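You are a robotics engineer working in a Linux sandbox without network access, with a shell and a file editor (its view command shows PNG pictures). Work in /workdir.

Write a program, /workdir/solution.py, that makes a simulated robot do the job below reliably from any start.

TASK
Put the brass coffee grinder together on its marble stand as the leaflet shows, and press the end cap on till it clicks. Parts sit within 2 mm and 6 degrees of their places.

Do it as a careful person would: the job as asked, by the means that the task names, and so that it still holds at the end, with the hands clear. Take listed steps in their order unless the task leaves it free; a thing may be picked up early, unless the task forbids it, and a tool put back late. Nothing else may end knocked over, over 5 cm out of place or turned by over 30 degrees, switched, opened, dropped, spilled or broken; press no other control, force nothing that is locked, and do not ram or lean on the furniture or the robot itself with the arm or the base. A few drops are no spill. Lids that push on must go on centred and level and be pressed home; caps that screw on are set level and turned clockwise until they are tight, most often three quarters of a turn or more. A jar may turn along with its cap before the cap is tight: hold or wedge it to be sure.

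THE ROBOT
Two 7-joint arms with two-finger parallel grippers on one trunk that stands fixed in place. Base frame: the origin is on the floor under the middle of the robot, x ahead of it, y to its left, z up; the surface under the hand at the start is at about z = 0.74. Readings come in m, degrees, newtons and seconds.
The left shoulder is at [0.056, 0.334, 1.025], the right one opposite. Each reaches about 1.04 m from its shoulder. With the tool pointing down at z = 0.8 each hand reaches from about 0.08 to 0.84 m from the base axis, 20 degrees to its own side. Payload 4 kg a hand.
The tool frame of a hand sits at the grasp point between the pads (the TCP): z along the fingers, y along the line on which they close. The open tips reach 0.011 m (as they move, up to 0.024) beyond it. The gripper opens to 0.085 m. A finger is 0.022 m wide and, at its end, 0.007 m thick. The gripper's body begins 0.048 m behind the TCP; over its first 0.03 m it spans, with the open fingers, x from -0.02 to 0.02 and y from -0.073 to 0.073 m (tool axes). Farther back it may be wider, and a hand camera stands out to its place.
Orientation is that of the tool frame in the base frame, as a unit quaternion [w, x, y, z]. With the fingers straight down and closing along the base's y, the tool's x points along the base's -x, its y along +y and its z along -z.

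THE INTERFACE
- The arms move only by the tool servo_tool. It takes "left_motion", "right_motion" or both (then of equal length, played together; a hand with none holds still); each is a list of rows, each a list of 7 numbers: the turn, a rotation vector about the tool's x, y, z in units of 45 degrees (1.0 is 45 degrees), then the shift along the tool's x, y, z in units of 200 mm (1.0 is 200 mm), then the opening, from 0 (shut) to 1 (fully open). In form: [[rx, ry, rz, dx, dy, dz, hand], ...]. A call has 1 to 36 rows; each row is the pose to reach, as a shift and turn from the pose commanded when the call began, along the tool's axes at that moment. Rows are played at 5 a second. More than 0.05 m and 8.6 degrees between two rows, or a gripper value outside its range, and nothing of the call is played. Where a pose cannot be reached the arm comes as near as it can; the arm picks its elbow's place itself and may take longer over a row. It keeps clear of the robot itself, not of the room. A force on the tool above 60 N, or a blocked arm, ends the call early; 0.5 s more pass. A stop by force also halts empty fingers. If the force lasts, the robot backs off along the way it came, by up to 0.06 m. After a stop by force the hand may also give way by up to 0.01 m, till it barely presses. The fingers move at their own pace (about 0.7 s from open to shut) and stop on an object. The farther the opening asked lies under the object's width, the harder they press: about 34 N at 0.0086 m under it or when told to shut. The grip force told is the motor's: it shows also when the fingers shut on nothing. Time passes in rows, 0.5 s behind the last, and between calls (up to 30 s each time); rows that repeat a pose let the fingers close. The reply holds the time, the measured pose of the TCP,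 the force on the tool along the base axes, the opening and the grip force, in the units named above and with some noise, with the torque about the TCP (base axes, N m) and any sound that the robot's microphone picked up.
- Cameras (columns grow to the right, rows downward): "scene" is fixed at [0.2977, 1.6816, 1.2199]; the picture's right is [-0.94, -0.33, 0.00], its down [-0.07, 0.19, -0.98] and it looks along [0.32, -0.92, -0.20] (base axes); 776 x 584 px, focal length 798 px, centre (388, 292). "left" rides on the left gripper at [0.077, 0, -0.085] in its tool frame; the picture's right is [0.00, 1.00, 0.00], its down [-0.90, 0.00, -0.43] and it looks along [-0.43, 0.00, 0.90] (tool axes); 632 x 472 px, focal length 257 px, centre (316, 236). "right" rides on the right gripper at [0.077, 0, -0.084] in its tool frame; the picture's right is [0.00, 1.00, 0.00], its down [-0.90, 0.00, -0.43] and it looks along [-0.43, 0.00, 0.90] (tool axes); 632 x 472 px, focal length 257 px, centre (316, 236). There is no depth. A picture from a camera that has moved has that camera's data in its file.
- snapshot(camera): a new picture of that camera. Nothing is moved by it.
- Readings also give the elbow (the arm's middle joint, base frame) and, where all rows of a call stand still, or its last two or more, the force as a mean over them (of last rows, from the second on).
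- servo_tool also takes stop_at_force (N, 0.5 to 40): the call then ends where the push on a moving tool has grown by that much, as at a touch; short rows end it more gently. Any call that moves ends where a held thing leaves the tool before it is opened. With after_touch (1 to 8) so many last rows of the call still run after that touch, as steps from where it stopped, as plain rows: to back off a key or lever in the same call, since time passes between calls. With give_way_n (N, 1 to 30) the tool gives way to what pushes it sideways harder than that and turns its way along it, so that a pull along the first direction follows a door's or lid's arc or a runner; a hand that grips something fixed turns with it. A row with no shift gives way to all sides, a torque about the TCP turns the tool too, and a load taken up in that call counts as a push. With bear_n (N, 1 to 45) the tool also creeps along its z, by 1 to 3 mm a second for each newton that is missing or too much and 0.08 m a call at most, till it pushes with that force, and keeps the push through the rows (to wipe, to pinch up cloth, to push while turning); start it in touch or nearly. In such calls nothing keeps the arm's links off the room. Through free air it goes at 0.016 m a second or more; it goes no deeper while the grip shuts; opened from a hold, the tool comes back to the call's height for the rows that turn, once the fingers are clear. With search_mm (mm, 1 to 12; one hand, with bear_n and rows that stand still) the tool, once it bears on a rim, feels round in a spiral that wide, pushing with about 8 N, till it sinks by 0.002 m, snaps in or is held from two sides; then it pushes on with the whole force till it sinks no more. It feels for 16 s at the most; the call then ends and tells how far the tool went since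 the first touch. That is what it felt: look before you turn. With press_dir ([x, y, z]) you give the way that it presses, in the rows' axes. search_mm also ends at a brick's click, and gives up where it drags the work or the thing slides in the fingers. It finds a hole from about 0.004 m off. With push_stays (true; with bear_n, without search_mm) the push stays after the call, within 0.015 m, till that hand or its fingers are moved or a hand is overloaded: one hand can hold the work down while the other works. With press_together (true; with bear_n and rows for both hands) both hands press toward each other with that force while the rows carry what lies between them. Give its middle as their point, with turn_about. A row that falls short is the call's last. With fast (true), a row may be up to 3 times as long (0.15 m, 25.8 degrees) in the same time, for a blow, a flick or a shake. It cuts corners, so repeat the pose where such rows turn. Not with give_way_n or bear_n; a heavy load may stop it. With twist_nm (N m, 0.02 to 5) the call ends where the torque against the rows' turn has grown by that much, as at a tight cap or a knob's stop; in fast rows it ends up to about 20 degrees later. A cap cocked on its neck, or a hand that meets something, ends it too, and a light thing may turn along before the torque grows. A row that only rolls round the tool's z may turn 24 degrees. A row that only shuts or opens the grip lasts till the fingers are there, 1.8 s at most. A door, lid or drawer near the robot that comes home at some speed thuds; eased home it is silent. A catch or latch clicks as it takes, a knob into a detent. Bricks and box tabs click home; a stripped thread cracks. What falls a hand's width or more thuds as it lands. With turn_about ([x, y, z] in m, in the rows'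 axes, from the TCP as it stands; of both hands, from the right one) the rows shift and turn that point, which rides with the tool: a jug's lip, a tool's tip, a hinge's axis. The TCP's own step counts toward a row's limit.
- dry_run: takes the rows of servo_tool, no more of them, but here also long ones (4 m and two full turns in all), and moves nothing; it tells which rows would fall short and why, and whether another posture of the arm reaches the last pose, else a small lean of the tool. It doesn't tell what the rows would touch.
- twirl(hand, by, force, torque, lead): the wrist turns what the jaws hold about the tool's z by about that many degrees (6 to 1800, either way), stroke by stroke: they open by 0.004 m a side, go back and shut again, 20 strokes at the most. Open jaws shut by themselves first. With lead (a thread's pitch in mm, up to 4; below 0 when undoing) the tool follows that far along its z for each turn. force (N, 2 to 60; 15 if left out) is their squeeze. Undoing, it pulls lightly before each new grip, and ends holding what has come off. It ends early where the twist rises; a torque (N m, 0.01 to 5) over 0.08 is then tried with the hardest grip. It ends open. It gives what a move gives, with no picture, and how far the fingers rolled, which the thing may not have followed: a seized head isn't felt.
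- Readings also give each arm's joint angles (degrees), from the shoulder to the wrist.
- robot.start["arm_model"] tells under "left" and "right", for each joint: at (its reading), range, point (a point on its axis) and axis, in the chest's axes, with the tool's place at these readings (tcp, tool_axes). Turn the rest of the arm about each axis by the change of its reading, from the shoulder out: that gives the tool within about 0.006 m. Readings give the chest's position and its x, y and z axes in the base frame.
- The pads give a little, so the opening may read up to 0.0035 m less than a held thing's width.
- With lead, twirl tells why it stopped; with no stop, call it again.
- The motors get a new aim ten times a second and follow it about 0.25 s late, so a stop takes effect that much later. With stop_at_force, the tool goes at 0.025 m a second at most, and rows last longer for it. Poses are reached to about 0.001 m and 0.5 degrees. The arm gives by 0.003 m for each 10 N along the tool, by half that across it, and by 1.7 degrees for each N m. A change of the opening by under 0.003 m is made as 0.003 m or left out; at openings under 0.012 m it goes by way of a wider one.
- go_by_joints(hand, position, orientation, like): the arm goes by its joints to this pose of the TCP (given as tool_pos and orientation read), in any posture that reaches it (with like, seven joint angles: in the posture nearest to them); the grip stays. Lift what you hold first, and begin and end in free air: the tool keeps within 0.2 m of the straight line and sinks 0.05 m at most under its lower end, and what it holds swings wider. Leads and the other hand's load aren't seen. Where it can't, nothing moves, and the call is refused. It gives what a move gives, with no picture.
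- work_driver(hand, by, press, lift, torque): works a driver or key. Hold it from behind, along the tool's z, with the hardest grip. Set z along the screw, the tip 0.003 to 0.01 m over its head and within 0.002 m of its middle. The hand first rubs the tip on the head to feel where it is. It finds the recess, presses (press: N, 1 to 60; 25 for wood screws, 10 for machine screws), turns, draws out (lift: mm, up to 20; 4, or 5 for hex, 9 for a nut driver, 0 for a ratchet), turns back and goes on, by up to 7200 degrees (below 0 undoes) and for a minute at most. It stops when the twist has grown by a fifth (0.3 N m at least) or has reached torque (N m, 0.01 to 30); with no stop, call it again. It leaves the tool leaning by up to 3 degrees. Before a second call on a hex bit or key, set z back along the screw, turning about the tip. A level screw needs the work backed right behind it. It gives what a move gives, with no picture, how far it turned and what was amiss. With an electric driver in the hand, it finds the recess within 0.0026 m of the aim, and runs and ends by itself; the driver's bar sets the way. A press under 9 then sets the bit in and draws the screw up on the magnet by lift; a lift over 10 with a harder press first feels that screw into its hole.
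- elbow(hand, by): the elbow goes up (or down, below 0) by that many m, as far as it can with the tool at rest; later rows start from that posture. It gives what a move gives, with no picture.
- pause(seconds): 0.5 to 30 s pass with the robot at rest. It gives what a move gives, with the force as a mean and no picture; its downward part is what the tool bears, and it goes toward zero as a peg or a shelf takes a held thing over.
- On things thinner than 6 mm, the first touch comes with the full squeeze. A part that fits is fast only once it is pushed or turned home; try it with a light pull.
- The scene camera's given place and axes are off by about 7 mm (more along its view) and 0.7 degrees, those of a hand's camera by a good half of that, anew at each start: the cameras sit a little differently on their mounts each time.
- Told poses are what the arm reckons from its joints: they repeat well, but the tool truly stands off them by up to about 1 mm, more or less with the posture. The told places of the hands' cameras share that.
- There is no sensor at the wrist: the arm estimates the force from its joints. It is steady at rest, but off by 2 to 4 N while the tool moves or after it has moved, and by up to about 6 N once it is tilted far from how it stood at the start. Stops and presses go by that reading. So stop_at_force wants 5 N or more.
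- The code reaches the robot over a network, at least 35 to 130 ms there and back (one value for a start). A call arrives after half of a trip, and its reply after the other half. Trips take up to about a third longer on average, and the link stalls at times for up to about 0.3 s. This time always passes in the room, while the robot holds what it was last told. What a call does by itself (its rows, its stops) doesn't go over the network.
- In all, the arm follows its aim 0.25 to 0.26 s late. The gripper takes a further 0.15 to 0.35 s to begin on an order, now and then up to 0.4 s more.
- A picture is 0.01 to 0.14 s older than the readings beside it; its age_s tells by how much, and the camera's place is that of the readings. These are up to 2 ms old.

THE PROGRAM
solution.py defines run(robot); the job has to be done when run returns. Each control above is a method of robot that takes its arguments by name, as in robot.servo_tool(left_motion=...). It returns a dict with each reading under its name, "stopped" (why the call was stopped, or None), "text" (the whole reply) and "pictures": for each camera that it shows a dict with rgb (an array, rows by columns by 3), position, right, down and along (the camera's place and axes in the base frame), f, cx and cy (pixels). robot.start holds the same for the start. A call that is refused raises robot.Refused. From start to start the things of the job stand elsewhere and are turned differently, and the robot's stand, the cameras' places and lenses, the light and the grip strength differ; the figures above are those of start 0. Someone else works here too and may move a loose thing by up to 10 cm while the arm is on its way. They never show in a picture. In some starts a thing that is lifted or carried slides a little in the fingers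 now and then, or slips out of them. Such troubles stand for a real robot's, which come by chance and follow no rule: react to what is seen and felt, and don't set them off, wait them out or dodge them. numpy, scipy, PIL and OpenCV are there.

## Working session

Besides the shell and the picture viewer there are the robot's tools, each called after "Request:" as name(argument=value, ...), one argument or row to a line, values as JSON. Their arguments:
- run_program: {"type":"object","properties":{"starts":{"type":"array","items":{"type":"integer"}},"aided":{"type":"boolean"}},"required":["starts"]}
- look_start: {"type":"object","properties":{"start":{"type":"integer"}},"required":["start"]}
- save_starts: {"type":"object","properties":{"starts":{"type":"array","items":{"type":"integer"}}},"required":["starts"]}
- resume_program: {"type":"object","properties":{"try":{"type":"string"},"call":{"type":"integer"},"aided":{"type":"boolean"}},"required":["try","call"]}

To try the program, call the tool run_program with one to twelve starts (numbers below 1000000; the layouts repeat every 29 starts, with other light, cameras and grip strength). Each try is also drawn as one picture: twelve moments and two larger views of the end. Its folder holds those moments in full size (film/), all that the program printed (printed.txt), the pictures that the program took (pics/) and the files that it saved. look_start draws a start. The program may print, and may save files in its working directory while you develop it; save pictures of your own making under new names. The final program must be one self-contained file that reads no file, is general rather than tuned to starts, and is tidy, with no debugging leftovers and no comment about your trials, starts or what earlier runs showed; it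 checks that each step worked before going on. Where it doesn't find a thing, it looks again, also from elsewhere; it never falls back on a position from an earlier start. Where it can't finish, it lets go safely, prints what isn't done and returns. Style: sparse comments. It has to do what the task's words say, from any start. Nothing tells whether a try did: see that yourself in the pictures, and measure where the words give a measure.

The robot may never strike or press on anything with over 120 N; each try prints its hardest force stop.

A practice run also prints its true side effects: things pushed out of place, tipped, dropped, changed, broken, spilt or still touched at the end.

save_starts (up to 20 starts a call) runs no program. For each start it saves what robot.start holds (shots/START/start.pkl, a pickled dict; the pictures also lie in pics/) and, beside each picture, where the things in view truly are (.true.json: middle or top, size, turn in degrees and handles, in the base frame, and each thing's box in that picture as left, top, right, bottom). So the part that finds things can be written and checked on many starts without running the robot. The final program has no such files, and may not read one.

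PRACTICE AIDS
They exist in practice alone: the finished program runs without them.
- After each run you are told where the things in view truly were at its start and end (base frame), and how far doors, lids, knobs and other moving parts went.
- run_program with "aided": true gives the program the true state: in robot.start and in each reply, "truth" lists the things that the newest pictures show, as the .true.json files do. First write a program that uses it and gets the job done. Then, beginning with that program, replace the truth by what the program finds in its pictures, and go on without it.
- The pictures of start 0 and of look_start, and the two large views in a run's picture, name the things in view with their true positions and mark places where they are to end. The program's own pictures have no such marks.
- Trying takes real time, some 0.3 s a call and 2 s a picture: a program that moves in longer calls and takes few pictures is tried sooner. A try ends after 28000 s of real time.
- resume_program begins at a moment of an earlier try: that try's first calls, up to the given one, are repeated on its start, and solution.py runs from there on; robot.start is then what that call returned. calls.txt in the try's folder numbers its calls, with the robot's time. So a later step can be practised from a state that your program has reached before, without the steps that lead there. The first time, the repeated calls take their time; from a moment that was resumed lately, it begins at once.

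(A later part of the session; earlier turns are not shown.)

Request:
run_program(
  starts=[0,7,1,5,15,18,20,23],
  aided=true,
)

```text
start 0: the program ran to its end; ended at 641 s after 548 calls; force stops 0; side effects: none; picture: runs/020_start0/film.png
truly, at the start (base frame, m): marble stand middle [0.488, -0.061, 0.763], turned -44.0 degrees; grinder cup middle [0.729, 0.416, 0.777], turned 59.0 degrees; black bearing middle [0.659, -0.347, 0.757], turned -109.0 degrees; burr spindle middle [0.67, -0.085, 0.827], turned -90.0 degrees; burr ring middle [0.77, 0.336, 0.764], turned 131.0 degrees; grinder barrel middle [0.523, -0.198, 0.783], turned -37.0 degrees; copper bearing middle [0.694, 0.214, 0.76], turned 0.0 degrees; domed lid middle [0.486, 0.077, 0.75], turned 107.0 degrees; red collar middle [0.552, 0.301, 0.756], turned 14.0 degrees; grinder crank middle [0.642, 0.476, 0.766], turned -157.0 degrees; end cap middle [0.671, -0.127, 0.761], turned -160.0 degrees
truly, at the end (base frame, m): marble stand middle [0.453, -0.056, 0.755], turned -43.0 degrees; grinder cup middle [0.453, -0.055, 0.777], turned 0.0 degrees; black bearing middle [0.453, -0.055, 0.804], turned -74.0 degrees; burr ring middle [0.454, -0.054, 0.82], turned 87.0 degrees; grinder barrel middle [0.454, -0.054, 0.857], turned -46.0 degrees; copper bearing middle [0.453, -0.055, 0.89], turned -30.0 degrees; domed lid middle [0.453, -0.055, 0.904], turned 137.0 degrees; red collar middle [0.453, -0.055, 0.919], turned -4.0 degrees; grinder crank middle [0.453, -0.088, 0.936], turned -90.0 degrees; end cap middle [0.453, -0.055, 0.946], turned -173.0 degrees
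truly, parts that move: brown mailer left inner wall turns from 90 (shut) to 0 (open) degrees: 0 at the start, 0 to 0 on the way, 0 at the end; brown mailer left wall top turns from 90 (shut) to 0 (open) degrees: 0 at the start, 0 to 0 on the way, 0 at the end
Trying again: the red collar slipped out of the fingers
Trying again: the end cap slipped out of the fingers
Trying again: the end cap slipped out of the fingers
placed 10 clicked True cpu 90

start 7: the program ran to its end; ended at 571 s after 491 calls; force stops 0; side effects: none; picture: runs/020_start7/film.png
truly, at the start (base frame, m): marble stand middle [0.535, 0.079, 0.767], turned 55.0 degrees; grinder cup middle [0.622, 0.34, 0.777], turned -72.0 degrees; black bearing middle [0.74, -0.178, 0.76], turned -55.0 degrees; burr spindle middle [0.67, -0.085, 0.827], turned -90.0 degrees; burr ring middle [0.767, 0.328, 0.764], turned -64.0 degrees; grinder barrel middle [0.477, -0.096, 0.762], turned 90.0 degrees; copper bearing middle [0.697, 0.253, 0.76], turned -34.0 degrees; domed lid middle [0.495, -0.279, 0.75], turned 39.0 degrees; red collar middle [0.512, 0.218, 0.749], turned -68.0 degrees; grinder crank middle [0.491, 0.4, 0.749], turned -96.0 degrees; end cap middle [0.713, -0.301, 0.761], turned -158.0 degrees; grinder board middle [0.685, 0.075, 0.753], turned -90.0 degrees
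truly, at the end (base frame, m): marble stand middle [0.535, 0.079, 0.767], turned 55.0 degrees; grinder cup middle [0.536, 0.079, 0.789], turned -103.0 degrees; black bearing middle [0.536, 0.079, 0.816], turned -116.0 degrees; burr ring middle [0.536, 0.078, 0.832], turned -109.0 degrees; grinder barrel middle [0.537, 0.078, 0.869], turned 30.0 degrees; copper bearing middle [0.536, 0.078, 0.902], turned -46.0 degrees; domed lid middle [0.537, 0.077, 0.916], turned -6.0 degrees; red collar middle [0.536, 0.078, 0.931], turned -6.0 degrees; grinder crank middle [0.537, 0.045, 0.947], turned -90.0 degrees; end cap middle [0.537, 0.078, 0.958], turned -97.0 degrees
truly, parts that move: brown mailer left inner wall turns from 90 (shut) to 0 (open) degrees: 0 at the start, 0 to 0 on the way, 0 at the end; brown mailer left wall top turns from 90 (shut) to 0 (open) degrees: 0 at the start, 0 to 0 on the way, 0 at the end; brown mailer left lid wing turns from 90 (shut) to 0 (open) degrees: 0 at the start, 0 to 0 on the way, 0 at the end
placed 10 clicked True cpu 92

start 1: the program ran to its end; ended at 628 s after 575 calls; force stops 0; side effects: none; picture: runs/020_start1/film.png
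truly, at the start (base frame, m): marble stand middle [0.539, -0.189, 0.767], turned 13.0 degrees; grinder cup middle [0.563, 0.083, 0.777], turned -125.0 degrees; black bearing middle [0.738, -0.378, 0.76], turned 66.0 degrees; burr spindle middle [0.67, -0.185, 0.827], turned -90.0 degrees; burr ring middle [0.743, 0.198, 0.764], turned 55.0 degrees; grinder barrel middle [0.487, -0.062, 0.771], turned -167.0 degrees; copper bearing middle [0.75, 0.064, 0.76], turned -154.0 degrees; domed lid middle [0.523, -0.313, 0.762], turned -47.0 degrees; red collar middle [0.453, 0.225, 0.744], turned -108.0 degrees; grinder crank middle [0.601, 0.359, 0.766], turned -160.0 degrees; end cap middle [0.727, -0.218, 0.761], turned 36.0 degrees; grinder board middle [0.685, -0.025, 0.753], turned -90.0 degrees
truly, at the end (base frame, m): marble stand middle [0.539, -0.189, 0.767], turned 13.0 degrees; grinder cup middle [0.54, -0.189, 0.789], turned -124.0 degrees; black bearing middle [0.54, -0.189, 0.816], turned 34.0 degrees; burr ring middle [0.541, -0.189, 0.832], turned 54.0 degrees; grinder barrel middle [0.541, -0.189, 0.869], turned -138.0 degrees; copper bearing middle [0.541, -0.189, 0.902], turned -139.0 degrees; domed lid middle [0.541, -0.189, 0.916], turned 11.0 degrees; red collar middle [0.541, -0.189, 0.931], turned -34.0 degrees; grinder crank middle [0.536, -0.222, 0.948], turned -99.0 degrees; end cap middle [0.541, -0.189, 0.958], turned 22.0 degrees
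truly, parts that move: brown mailer left inner wall turns from 90 (shut) to 0 (open) degrees: 0 at the start, 0 to 0 on the way, 0 at the end; brown mailer left lid wing turns from 90 (shut) to 0 (open) degrees: 0 at the start, 0 to 0 on the way, 0 at the end; brown mailer left back ear turns from 90 (shut) to 0 (open) degrees: 0 at the start, 0 to 0 on the way, 0 at the end
Trying again: the fingers did not close on the cup
Trying again: the fingers did not close on the cup
placed 10 clicked True cpu 71

start 5: the program ran to its end; ended at 587 s after 499 calls; force stops 0; side effects: none; picture: runs/020_start5/film.png
truly, at the start (base frame, m): marble stand middle [0.607, 0.047, 0.767], turned -102.0 degrees; grinder cup middle [0.531, 0.165, 0.765], turned -24.0 degrees; black bearing middle [0.727, -0.348, 0.76], turned 54.0 degrees; burr spindle middle [0.72, -0.135, 0.827], turned -90.0 degrees; burr ring middle [0.72, 0.195, 0.764], turned -38.0 degrees; grinder barrel middle [0.653, -0.079, 0.783], turned -6.0 degrees; copper bearing middle [0.796, 0.246, 0.76], turned -164.0 degrees; domed lid middle [0.632, -0.215, 0.762], turned 180.0 degrees; red collar middle [0.743, 0.431, 0.756], turned 32.0 degrees; grinder crank middle [0.779, 0.349, 0.766], turned 27.0 degrees; end cap middle [0.775, -0.251, 0.761], turned 156.0 degrees; grinder board middle [0.735, 0.025, 0.753], turned -90.0 degrees
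truly, at the end (base frame, m): marble stand middle [0.607, 0.047, 0.767], turned -102.0 degrees; grinder cup middle [0.607, 0.046, 0.789], turned -28.0 degrees; black bearing middle [0.607, 0.047, 0.816], turned -51.0 degrees; burr ring middle [0.606, 0.046, 0.832], turned -47.0 degrees; grinder barrel middle [0.606, 0.046, 0.869], turned -5.0 degrees; copper bearing middle [0.607, 0.046, 0.902], turned 166.0 degrees; domed lid middle [0.607, 0.046, 0.916], turned 179.0 degrees; red collar middle [0.607, 0.046, 0.931], turned 9.0 degrees; grinder crank middle [0.607, 0.013, 0.947], turned -90.0 degrees; end cap middle [0.607, 0.046, 0.958], turned -174.0 degrees
truly, parts that move: brown mailer left lid wing turns from 90 (shut) to 0 (open) degrees: 0 at the start, 0 to 0 on the way, 0 at the end; brown mailer left inner wall turns from 90 (shut) to 0 (open) degrees: 0 at the start, 0 to 0 on the way, 0 at the end
Trying again: the copper bearing slipped out of the fingers
placed 10 clicked True cpu 65

start 15: the program ran to its end; ended at 719 s after 614 calls; force stops 0; side effects: none; picture: runs/020_start15/film.png
truly, at the start (base frame, m): marble stand middle [0.527, -0.052, 0.767], turned -118.0 degrees; grinder cup middle [0.541, 0.161, 0.777], turned -78.0 degrees; black bearing middle [0.74, -0.301, 0.76], turned -95.0 degrees; burr spindle middle [0.67, -0.135, 0.827], turned -90.0 degrees; burr ring middle [0.719, 0.222, 0.764], turned 5.0 degrees; grinder barrel middle [0.487, -0.29, 0.771], turned -109.0 degrees; copper bearing middle [0.739, 0.292, 0.76], turned -173.0 degrees; domed lid middle [0.619, -0.234, 0.762], turned 130.0 degrees; red collar middle [0.565, 0.391, 0.756], turned -141.0 degrees; grinder crank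 middle [0.755, 0.378, 0.766], turned 84.0 degrees; end cap middle [0.723, -0.21, 0.761], turned 167.0 degrees; grinder board middle [0.685, 0.025, 0.753], turned -90.0 degrees
truly, at the end (base frame, m): marble stand middle [0.541, -0.052, 0.767], turned -118.0 degrees; grinder cup middle [0.541, -0.051, 0.789], turned -63.0 degrees; black bearing middle [0.542, -0.051, 0.816], turned -70.0 degrees; burr ring middle [0.542, -0.051, 0.832], turned -61.0 degrees; grinder barrel middle [0.542, -0.051, 0.869], turned -131.0 degrees; copper bearing middle [0.542, -0.051, 0.902], turned 137.0 degrees; domed lid middle [0.542, -0.051, 0.916], turned 126.0 degrees; red collar middle [0.542, -0.051, 0.931], turned -163.0 degrees; grinder crank middle [0.541, -0.084, 0.948], turned -92.0 degrees; end cap middle [0.542, -0.051, 0.958], turned -148.0 degrees
truly, parts that move: brown mailer left inner wall turns from 90 (shut) to 0 (open) degrees: 0 at the start, 0 to 0 on the way, 0 at the end; brown mailer left wall top turns from 90 (shut) to 0 (open) degrees: 0 at the start, 0 to 0 on the way, 0 at the end; brown mailer left lid wing turns from 90 (shut) to 0 (open) degrees: 0 at the start, 0 to 0 on the way, 0 at the end
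placed 10 clicked True cpu 80

start 18: the program ran to its end; ended at 668 s after 557 calls; force stops 0; side effects: none; picture: runs/020_start18/film.png
truly, at the start (base frame, m): marble stand middle [0.572, -0.106, 0.767], turned 34.0 degrees; grinder cup middle [0.665, 0.26, 0.777], turned -17.0 degrees; black bearing middle [0.647, -0.435, 0.76], turned 69.0 degrees; burr spindle middle [0.67, -0.235, 0.827], turned -90.0 degrees; burr ring middle [0.741, 0.122, 0.764], turned 39.0 degrees; grinder barrel middle [0.495, -0.234, 0.771], turned -9.0 degrees; copper bearing middle [0.65, 0.034, 0.76], turned 26.0 degrees; domed lid middle [0.484, -0.391, 0.75], turned 179.0 degrees; red collar middle [0.567, 0.139, 0.756], turned 73.0 degrees; grinder crank middle [0.531, 0.271, 0.766], turned 151.0 degrees; end cap middle [0.741, -0.456, 0.761], turned 78.0 degrees
truly, at the end (base frame, m): marble stand middle [0.572, -0.106, 0.767], turned 34.0 degrees; grinder cup middle [0.573, -0.106, 0.789], turned -46.0 degrees; black bearing middle [0.572, -0.107, 0.816], turned 78.0 degrees; burr spindle middle [0.573, -0.107, 0.884], turned -91.0 degrees; burr ring middle [0.573, -0.107, 0.832], turned 28.0 degrees; grinder barrel middle [0.573, -0.108, 0.869], turned -25.0 degrees; copper bearing middle [0.573, -0.107, 0.902], turned -30.0 degrees; domed lid middle [0.574, -0.106, 0.916], turned 150.0 degrees; red collar middle [0.574, -0.107, 0.931], turned 97.0 degrees; grinder crank middle [0.344, -0.136, 0.749], turned -39.0 degrees; grinder board middle [0.685, -0.075, 0.753], turned -90.0 degrees; grinder leaflet middle [0.979, -0.027, 0.873], turned -89.0 degrees
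truly, parts that move: brown mailer left inner wall turns from 90 (shut) to 0 (open) degrees: 0 at the start, 0 to 0 on the way, 0 at the end; brown mailer left lid wing turns from 90 (shut) to 0 (open) degrees: 0 at the start, 0 to 0 on the way, 0 at the end; brown mailer left back ear turns from 90 (shut) to 0 (open) degrees: 0 at the start, 0 to 0 on the way, 0 at the end; brown mailer left wall top turns from 90 (shut) to 0 (open) degrees: 0 at the start, 0 to 0 on the way, 0 at the end
Trying again: the fingers did not close on the cup
Trying again: the fingers did not close on the cup
Trying again: the crank cannot be gripped where it lies
Trying again: the crank cannot be gripped where it lies
Trying again: the crank cannot be gripped where it lies
Trying again: the crank cannot be gripped where it lies
Trying again: the crank cannot be gripped where it lies
Trying again: the crank cannot be gripped where it lies
Trying again: the crank cannot be gripped where it lies
Trying again: the crank cannot be gripped where it lies
Trying again: the crank cannot be gripped where it lies
Trying again: the crank cannot be gripped where it lies
Trying again: the crank cannot be gripped where it lies
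Trying again: the crank cannot be gripped where it lies
<run_path>.Trouble: the crank could not be fitted
placed 8 clicked False cpu 176

start 20: the program ran to its end; ended at 673 s after 576 calls; force stops 0; side effects: none; picture: runs/020_start20/film.png
truly, at the start (base frame, m): marble stand middle [0.572, -0.058, 0.767], turned -64.0 degrees; grinder cup middle [0.532, 0.252, 0.777], turned 127.0 degrees; black bearing middle [0.755, -0.22, 0.76], turned 103.0 degrees; burr spindle middle [0.67, -0.235, 0.827], turned -90.0 degrees; burr ring middle [0.638, 0.163, 0.764], turned 125.0 degrees; grinder barrel middle [0.525, -0.244, 0.783], turned -23.0 degrees; copper bearing middle [0.744, 0.104, 0.76], turned 50.0 degrees; domed lid middle [0.538, -0.378, 0.762], turned -66.0 degrees; red collar middle [0.553, 0.186, 0.756], turned -107.0 degrees; grinder crank middle [0.496, 0.163, 0.754], turned 61.0 degrees; end cap middle [0.713, -0.415, 0.761], turned -81.0 degrees; grinder board middle [0.685, -0.075, 0.753], turned -90.0 degrees
truly, at the end (base frame, m): marble stand middle [0.572, -0.058, 0.767], turned -64.0 degrees; grinder cup middle [0.573, -0.059, 0.789], turned 127.0 degrees; black bearing middle [0.572, -0.058, 0.816], turned 58.0 degrees; burr ring middle [0.572, -0.058, 0.832], turned 109.0 degrees; grinder barrel middle [0.572, -0.058, 0.869], turned -37.0 degrees; copper bearing middle [0.572, -0.058, 0.902], turned -173.0 degrees; domed lid middle [0.572, -0.058, 0.916], turned -66.0 degrees; red collar middle [0.572, -0.058, 0.931], turned -107.0 degrees; grinder crank middle [0.572, -0.091, 0.948], turned -89.0 degrees; end cap middle [0.572, -0.058, 0.958], turned -19.0 degrees
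truly, parts that move: brown mailer left inner wall turns from 90 (shut) to 0 (open) degrees: 0 at the start, 0 to 0 on the way, 0 at the end; brown mailer left lid wing turns from 90 (shut) to 0 (open) degrees: 0 at the start, 0 to 0 on the way, 0 at the end; brown mailer left back ear turns from 90 (shut) to 0 (open) degrees: 0 at the start, 0 to 0 on the way, 0 at the end
Trying again: the fingers did not close on the end cap
placed 10 clicked True cpu 81

start 23: the program ran to its end; ended at 202 s after 121 calls; force stops 0; side effects: hm spindle is still touched; picture: runs/020_start23/film.png
truly, at the start (base frame, m): marble stand middle [0.56, -0.018, 0.767], turned -69.0 degrees; grinder cup middle [0.529, 0.409, 0.777], turned 155.0 degrees; black bearing middle [0.741, -0.07, 0.76], turned 29.0 degrees; burr spindle middle [0.67, -0.085, 0.827], turned -90.0 degrees; burr ring middle [0.768, 0.259, 0.764], turned -173.0 degrees; grinder barrel middle [0.58, -0.135, 0.783], turned -90.0 degrees; copper bearing middle [0.689, 0.167, 0.76], turned 114.0 degrees; domed lid middle [0.57, -0.308, 0.762], turned -16.0 degrees; red collar middle [0.591, 0.157, 0.756], turned 139.0 degrees; grinder crank middle [0.49, 0.218, 0.754], turned 98.0 degrees; end cap middle [0.687, -0.275, 0.761], turned 125.0 degrees; grinder board middle [0.685, 0.075, 0.753], turned -90.0 degrees; turkish delight box middle [0.764, -0.41, 0.751], turned 6.0 degrees
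truly, at the end (base frame, m): marble stand middle [0.56, -0.018, 0.767], turned -69.0 degrees; grinder cup middle [0.441, -0.141, 0.765], turned -18.0 degrees; black bearing middle [0.741, -0.07, 0.76], turned 29.0 degrees; burr spindle middle [0.532, 0.002, 1.148], turned -79.0 degrees; burr ring middle [0.768, 0.259, 0.764], turned -173.0 degrees; grinder barrel middle [0.58, -0.135, 0.783], turned -90.0 degrees; copper bearing middle [0.689, 0.167, 0.76], turned 114.0 degrees; domed lid middle [0.57, -0.308, 0.762], turned -16.0 degrees; red collar middle [0.591, 0.157, 0.756], turned 139.0 degrees; grinder crank middle [0.49, 0.218, 0.754], turned 98.0 degrees; end cap middle [0.687, -0.275, 0.761], turned 125.0 degrees
truly, parts that move: brown mailer left inner wall turns from 90 (shut) to 0 (open) degrees: 0 at the start, 0 to 0 on the way, 0 at the end; brown mailer left wall top turns from 90 (shut) to 0 (open) degrees: 0 at the start, 0 to 0 on the way, 0 at the end
Trying again: the fingers did not close on the cup
Trying again: the fingers did not close on the cup
Trying again: there is no place to put the spindle down
Trying again: the fingers did not close on the cup
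Trying again: the fingers did not close on the cup
Trying again: there is no place to put the spindle down
Trying again: the fingers did not close on the cup
KeyboardInterrupt
placed 0 clicked False cpu 35
```

```bash
cd /workdir && ls && cat build.sh && wc -l src/*.py && ls tries 2>/dev/null | tail -30
```

```text
aid.py
base.py
build.sh
dev.py
e1.py
ed.py
ex1.py
ex2.py
ex3.py
grip.pkl
kin.py
learn_grip.py
m1.txt
m2.txt
meas.py
mock.py
mont.py
pics
refine.py
runs
shots
solution.py
src
start0
stress.txt
summ.py
t1.py
t10.py
t11.py
t12.py
t13.py
t14.py
t15.py
t16.py
t17.py
t18.py
t19.py
t2.py
t20.py
t21.py
t22.py
t23.py
t24.py
t25.py
t26.py
t27.py
t28.py
t29.py
t3.py
t4.py
t5.py
t6.py
t7.py
t8.py
t9.py
tab.py
#!/bin/bash
# build.sh [final|log|aided]
cd /workdir
python - "$1" <<'P'
import glob,sys
s='\n\n'.join(open(f).read().strip('\n')+'\n' for f in sorted(glob.glob('src/[a-z]_*.py')))
if sys.argv[1]!='final': s+=f"\n\nAIDED = {sys.argv[1]=='aided'}\n"+open('aid.py').read().replace('@STRESS@',open('stress.txt').read() if sys.argv[1]=='stress' else '{}')
open('solution.py','w').write(s); compile(s,'solution.py','exec'); print(s.count('\n'),'lines')
P
  112 src/a_geom.py
  142 src/b_view.py
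  146 src/c_shapes.py
  111 src/d_parts.py
  170 src/e_fit.py
  119 src/f_arm.py
  246 src/g_rig.py
  191 src/h_plan.py
  209 src/i_find.py
  449 src/j_job.py
 1895 total
```

```bash
cd /workdir && cat summ.py aid.py stress.txt ed.py
```

```text
import re,sys,glob
for p in sorted(glob.glob(f'runs/{sys.argv[1]}/notes.txt')):
    out=[]; al=0; push=None
    for l in open(p):
        l=re.sub(r'^\[\d+ \d+s\] ','',l.rstrip()); w=l.split()
        if not w: continue
        if w[0]=='align': al+=1; continue
        if w[0]=='push': push=(push or 0)+1; last=l; continue
        if w[0]=='eased': out.append(f"P{push}/{last.split()[-1].strip(']') if push else 0}N"); push=None; continue
        if w[0]=='=====': out.append('|'+w[1][:4]); al=0
        elif w[0]=='plan': out.append(('' if 'True' in w else '*')+('L' if 'left' in w else 'R')+w[w.index('True' if 'True' in w else 'False')+1])
        elif w[0]=='lowered': out.append(f'a{al}>{float(w[1]):.0f}'); al=0
        elif w[0]=='entered' and (w[1]!='0'): out.append(f'e{w[1]}')
        elif w[0]=='pushed': out.append(f'>{float(w[1]):.0f}')
        elif w[0]=='TROUBLE': out.append('!'+('slip' if 'slipped' in l else 'grasp' if 'close on' in l else 'unseen' if 'to be seen' in l else l[8:]))
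        elif w[0]=='TRUE':
            m=re.search(r'\[(.*)\] z (\S+) tilt (\S+) yaw (\S+)',l); x,y=map(float,m[1].split()); z,t,yaw=float(m[2]),float(m[3]),float(m[4])
            if 'crank' in l: out.append(f'yaw{yaw:.0f}')
            elif 'spindle' in l and abs((yaw+45)%90-45)>3: out.append(f'yaw{yaw:.0f}')
            if 'crank' not in l and (max(abs(x),abs(y))>2.1 or abs(z)>1.1 or t>2): out.append(f'TRUE({x:.0f},{y:.0f},{z:.0f},t{t:.0f})')
        elif w[0]=='drag': out.append('drag')
        elif w[0]=='refused': out.append('REFUSED')
    print(p.split('/')[1][4:],' '.join(out))
import pickle as _pickle, time as _time, traceback as _tb, builtins as _b
np.set_printoptions(precision=1, suppress=True, linewidth=200)
_NAMES = dict(zip(['marble stand','grinder cup','black bearing','burr spindle','burr ring','grinder barrel','copper bearing','domed lid','red collar','grinder crank','end cap'], ORDER))
_notes = open('notes.txt', 'w')
class Logged(Job):
    def __init__(self, robot):
        self.truth = {}; self.clock = 0; self.log = []; self.tag = ''; self.ncall = 0
        outer = self
        class R:
            Refused = robot.Refused; start = robot.start
            def __getattr__(s, name):
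                def f(**k):
                    try: r = getattr(robot, name)(**k)
                    except robot.Refused as e:
                        outer.note('  refused', name, str(e)[:300]); raise
                    outer.ncall += 1
                    outer.clock = r.get('clock', outer.clock); outer.seen(r)
                    if name != 'dry_run' and (r.get('stopped') or any('reach' in key and 'every row' not in key for key in r) or r.get('heard')):
                        outer.note('  reply', name, r.get('stopped'), [(key, r[key]) for key in r if not key.startswith(('left_','right_','chest','pictures','truth','text','clock','stopped'))])
                    return r
                return f
        super().__init__(R()); self.seen(robot.start)
    def seen(self, r):
        t = r.get('truth') or []
        self.fresh = {x['name']: x for x in (t if isinstance(t, list) else t['things'])}
        self.truth.update(self.fresh)
    def note(self, *a):
        if a[0] == 'compare':
            _, view, guide, held, gs, hs = a
            a = ('  cmp', 'guide', guide*1000, 'held-guide', (held.p-guide)*1000, 'axis', np.degrees(held.axis[:2]), 'scores %.2f %.2f' % (gs, hs))
        if a[0] == 'search': a = (*a[:2], [(s, (p*1000).round().astype(int).tolist()) for s, p in a[2]])
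        _b.print(f'[{self.ncall} {self.clock:.0f}s]', *a, file=_notes, flush=True)
    def look(self, arm):
        v = super().look(arm)
        self.log.append(dict(n=self.ncall, tag=[f.name for f in _tb.extract_stack()[-4:-1]], arm=arm.name, png=cv2.imencode('.png', v.rgb)[1], f=v.f,
            cam=(v.camera.p, v.camera.R), hands=[(t.p, t.R, w) for t, w in v.hands], truth=dict(self.fresh),
            things={s.name: (p.p, p.R) for s, p in self.things.items()}, placed=[s.name for s in self.placed],
            held=[(a.name, a.held.part.name, a.in_hand.p, a.in_hand.R) for a in self.arms if a.held]))
        return v
    def park(self, arm):
        self.note('park', arm.name); super().park(arm)
    def inspect(self, arm, step):
        r = super().inspect(arm, step)
        key = [k for k, s in _NAMES.items() if s is step.part][0]; t = self.truth.get(key); s = self.truth.get('marble stand')
        if t and s: self.note('TRUE', key, (np.array(t['centre'])-s['centre'])[:2]*1000, 'z %.0f' % ((t['foot_top_z'][0]-s['foot_top_z'][0]-step.seat)*1000), 'tilt', t['tilt'], 'yaw', t['yaw'])
        return r
    def call(self, *a, **k):
        if self.errors > MAX_ERRORS: raise KeyboardInterrupt
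        return super().call(*a, **k)
    errors = 0
    def fit_part(self, step):
        self.note('=====', step.part.name)
        super().fit_part(step)
    def topple(self, step, tilt):
        global RESTING_TILTS
        keep, RESTING_TILTS = RESTING_TILTS, (tilt,)
        self.note('===== topple', step.part.name)
        for _ in range(3):
            try:
                arm = next((a for a in self.arms if a.held), None) or self.fetch(step)
                if tilt == 180 and angle(arm.in_hand.axis, -EZ) < 90:
                    self.toppling = True
                    arm = self.hand_over(arm, SPARE_GRIPS.get(step.part, step)) or arm
                self.toppling = False
                self.put_down(arm); break
            except Trouble: self.toppling = False
        RESTING_TILTS = keep
        self.forget(step.part); self.tried = []
    toppling = False; skew = 0; soft = False
    def takeovers(self, step):
        if not self.toppling: return super().takeovers(step)
        G = self.grasps(step, Pose(ALOFT.p, spin(EX, 180)), False)
        return sorted([(c + abs(angle(g.axis, EZ) - 20) / 30 + 5 * (k[0] < 0), a, g) for c, g, k in G for a in self.arms], key=lambda o: o[0])
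    def choose_grasp(self, step, pose, destination):
        key = [k for k, s in _NAMES.items() if s is step.part][0]; t = self.truth.get(key)
        if t and destination == self.seating: self.note('POSE', step.part.name, 'tilt %.0f true %s' % (pose.tilt, t['tilt']), (pose.to_world(step.part.middle) - t['centre']) * 1000)
        return super().choose_grasp(step, pose, destination)
    def close_on(self, arm, step, *a):
        super().close_on(arm, step, *a)
        if step.part is SPINDLE and self.skew: arm.in_hand = arm.in_hand @ Pose(R=spin(EZ, self.skew)); self.skew = 0
    def push(self, arm, depth):
        if self.soft and arm.held and arm.held.part is CAP: return
        super().push(arm, depth)
    def survey(self):
        super().survey()
        if not STRESS: return
        s = self.things[STAND].p; c = self.things[CUP].p
        key = min(STRESS, key=lambda k: np.hypot(k[0] - c[0], k[1] - c[1])); todo = STRESS[key]
        self.note('stress', todo); self.level_stand()
        for name, value in todo.items():
            if name in ('skew', 'soft'): setattr(self, name, value)
            else: self.topple([s for s in STEPS if s.part.name.startswith(name)][0], value)
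STRESS = @STRESS@
MAX_ERRORS = 9
_init = Trouble.__init__
def _count(s, *a):
    Logged.errors += 'refused' not in a[0]; _init(s, *a); _job[0].note('TROUBLE', *a)
Trouble.__init__ = _count
_job = []
def run(robot):
    job = Logged(robot); _job.append(job)
    try:
        job.work()
        for arm in job.arms: job.withdraw(arm)
    except BaseException: job.note(_tb.format_exc()); print(_tb.format_exc().splitlines()[-1])
    _pickle.dump(job.log, open('log.pkl', 'wb'))
    print('placed', len(job.placed), 'clicked', job.clicked, 'cpu %.0f' % _time.process_time())
{(0.563, 0.083): {'black': 180, 'lid': 180, 'skew': 40}, (0.531, 0.165): {'soft': 1}, (0.541, 0.161): {'burr': 180, 'barrel': 180, 'skew': -18}, (0.665, 0.26): {'crank': 180, 'end': 60, 'copper': 180}, (0.532, 0.252): {'copper': 180, 'red': 75, 'spindle': 90}, (0.529, 0.409): {'cup': 180, 'spindle': 90}, (0.729, 0.416): {}, (0.622, 0.34): {}}def sub(f,a,b,n=1):
    f=f if '/' in f or f.endswith('.py') else __import__('glob').glob(f'/workdir/src/{f}_*.py')[0]
    s=open(f).read(); assert a in s,(f,a); open(f,'w').write(s.replace(a,b) if n==0 else s.replace(a,b,n))
def between(f,a,b,new):
    f=f if '/' in f or f.endswith('.py') else __import__('glob').glob(f'/workdir/src/{f}_*.py')[0]
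    s=open(f).read(); i=s.index(a); j=s.index(b,i) if b else len(s); open(f,'w').write(s[:i]+new+s[j:])
```

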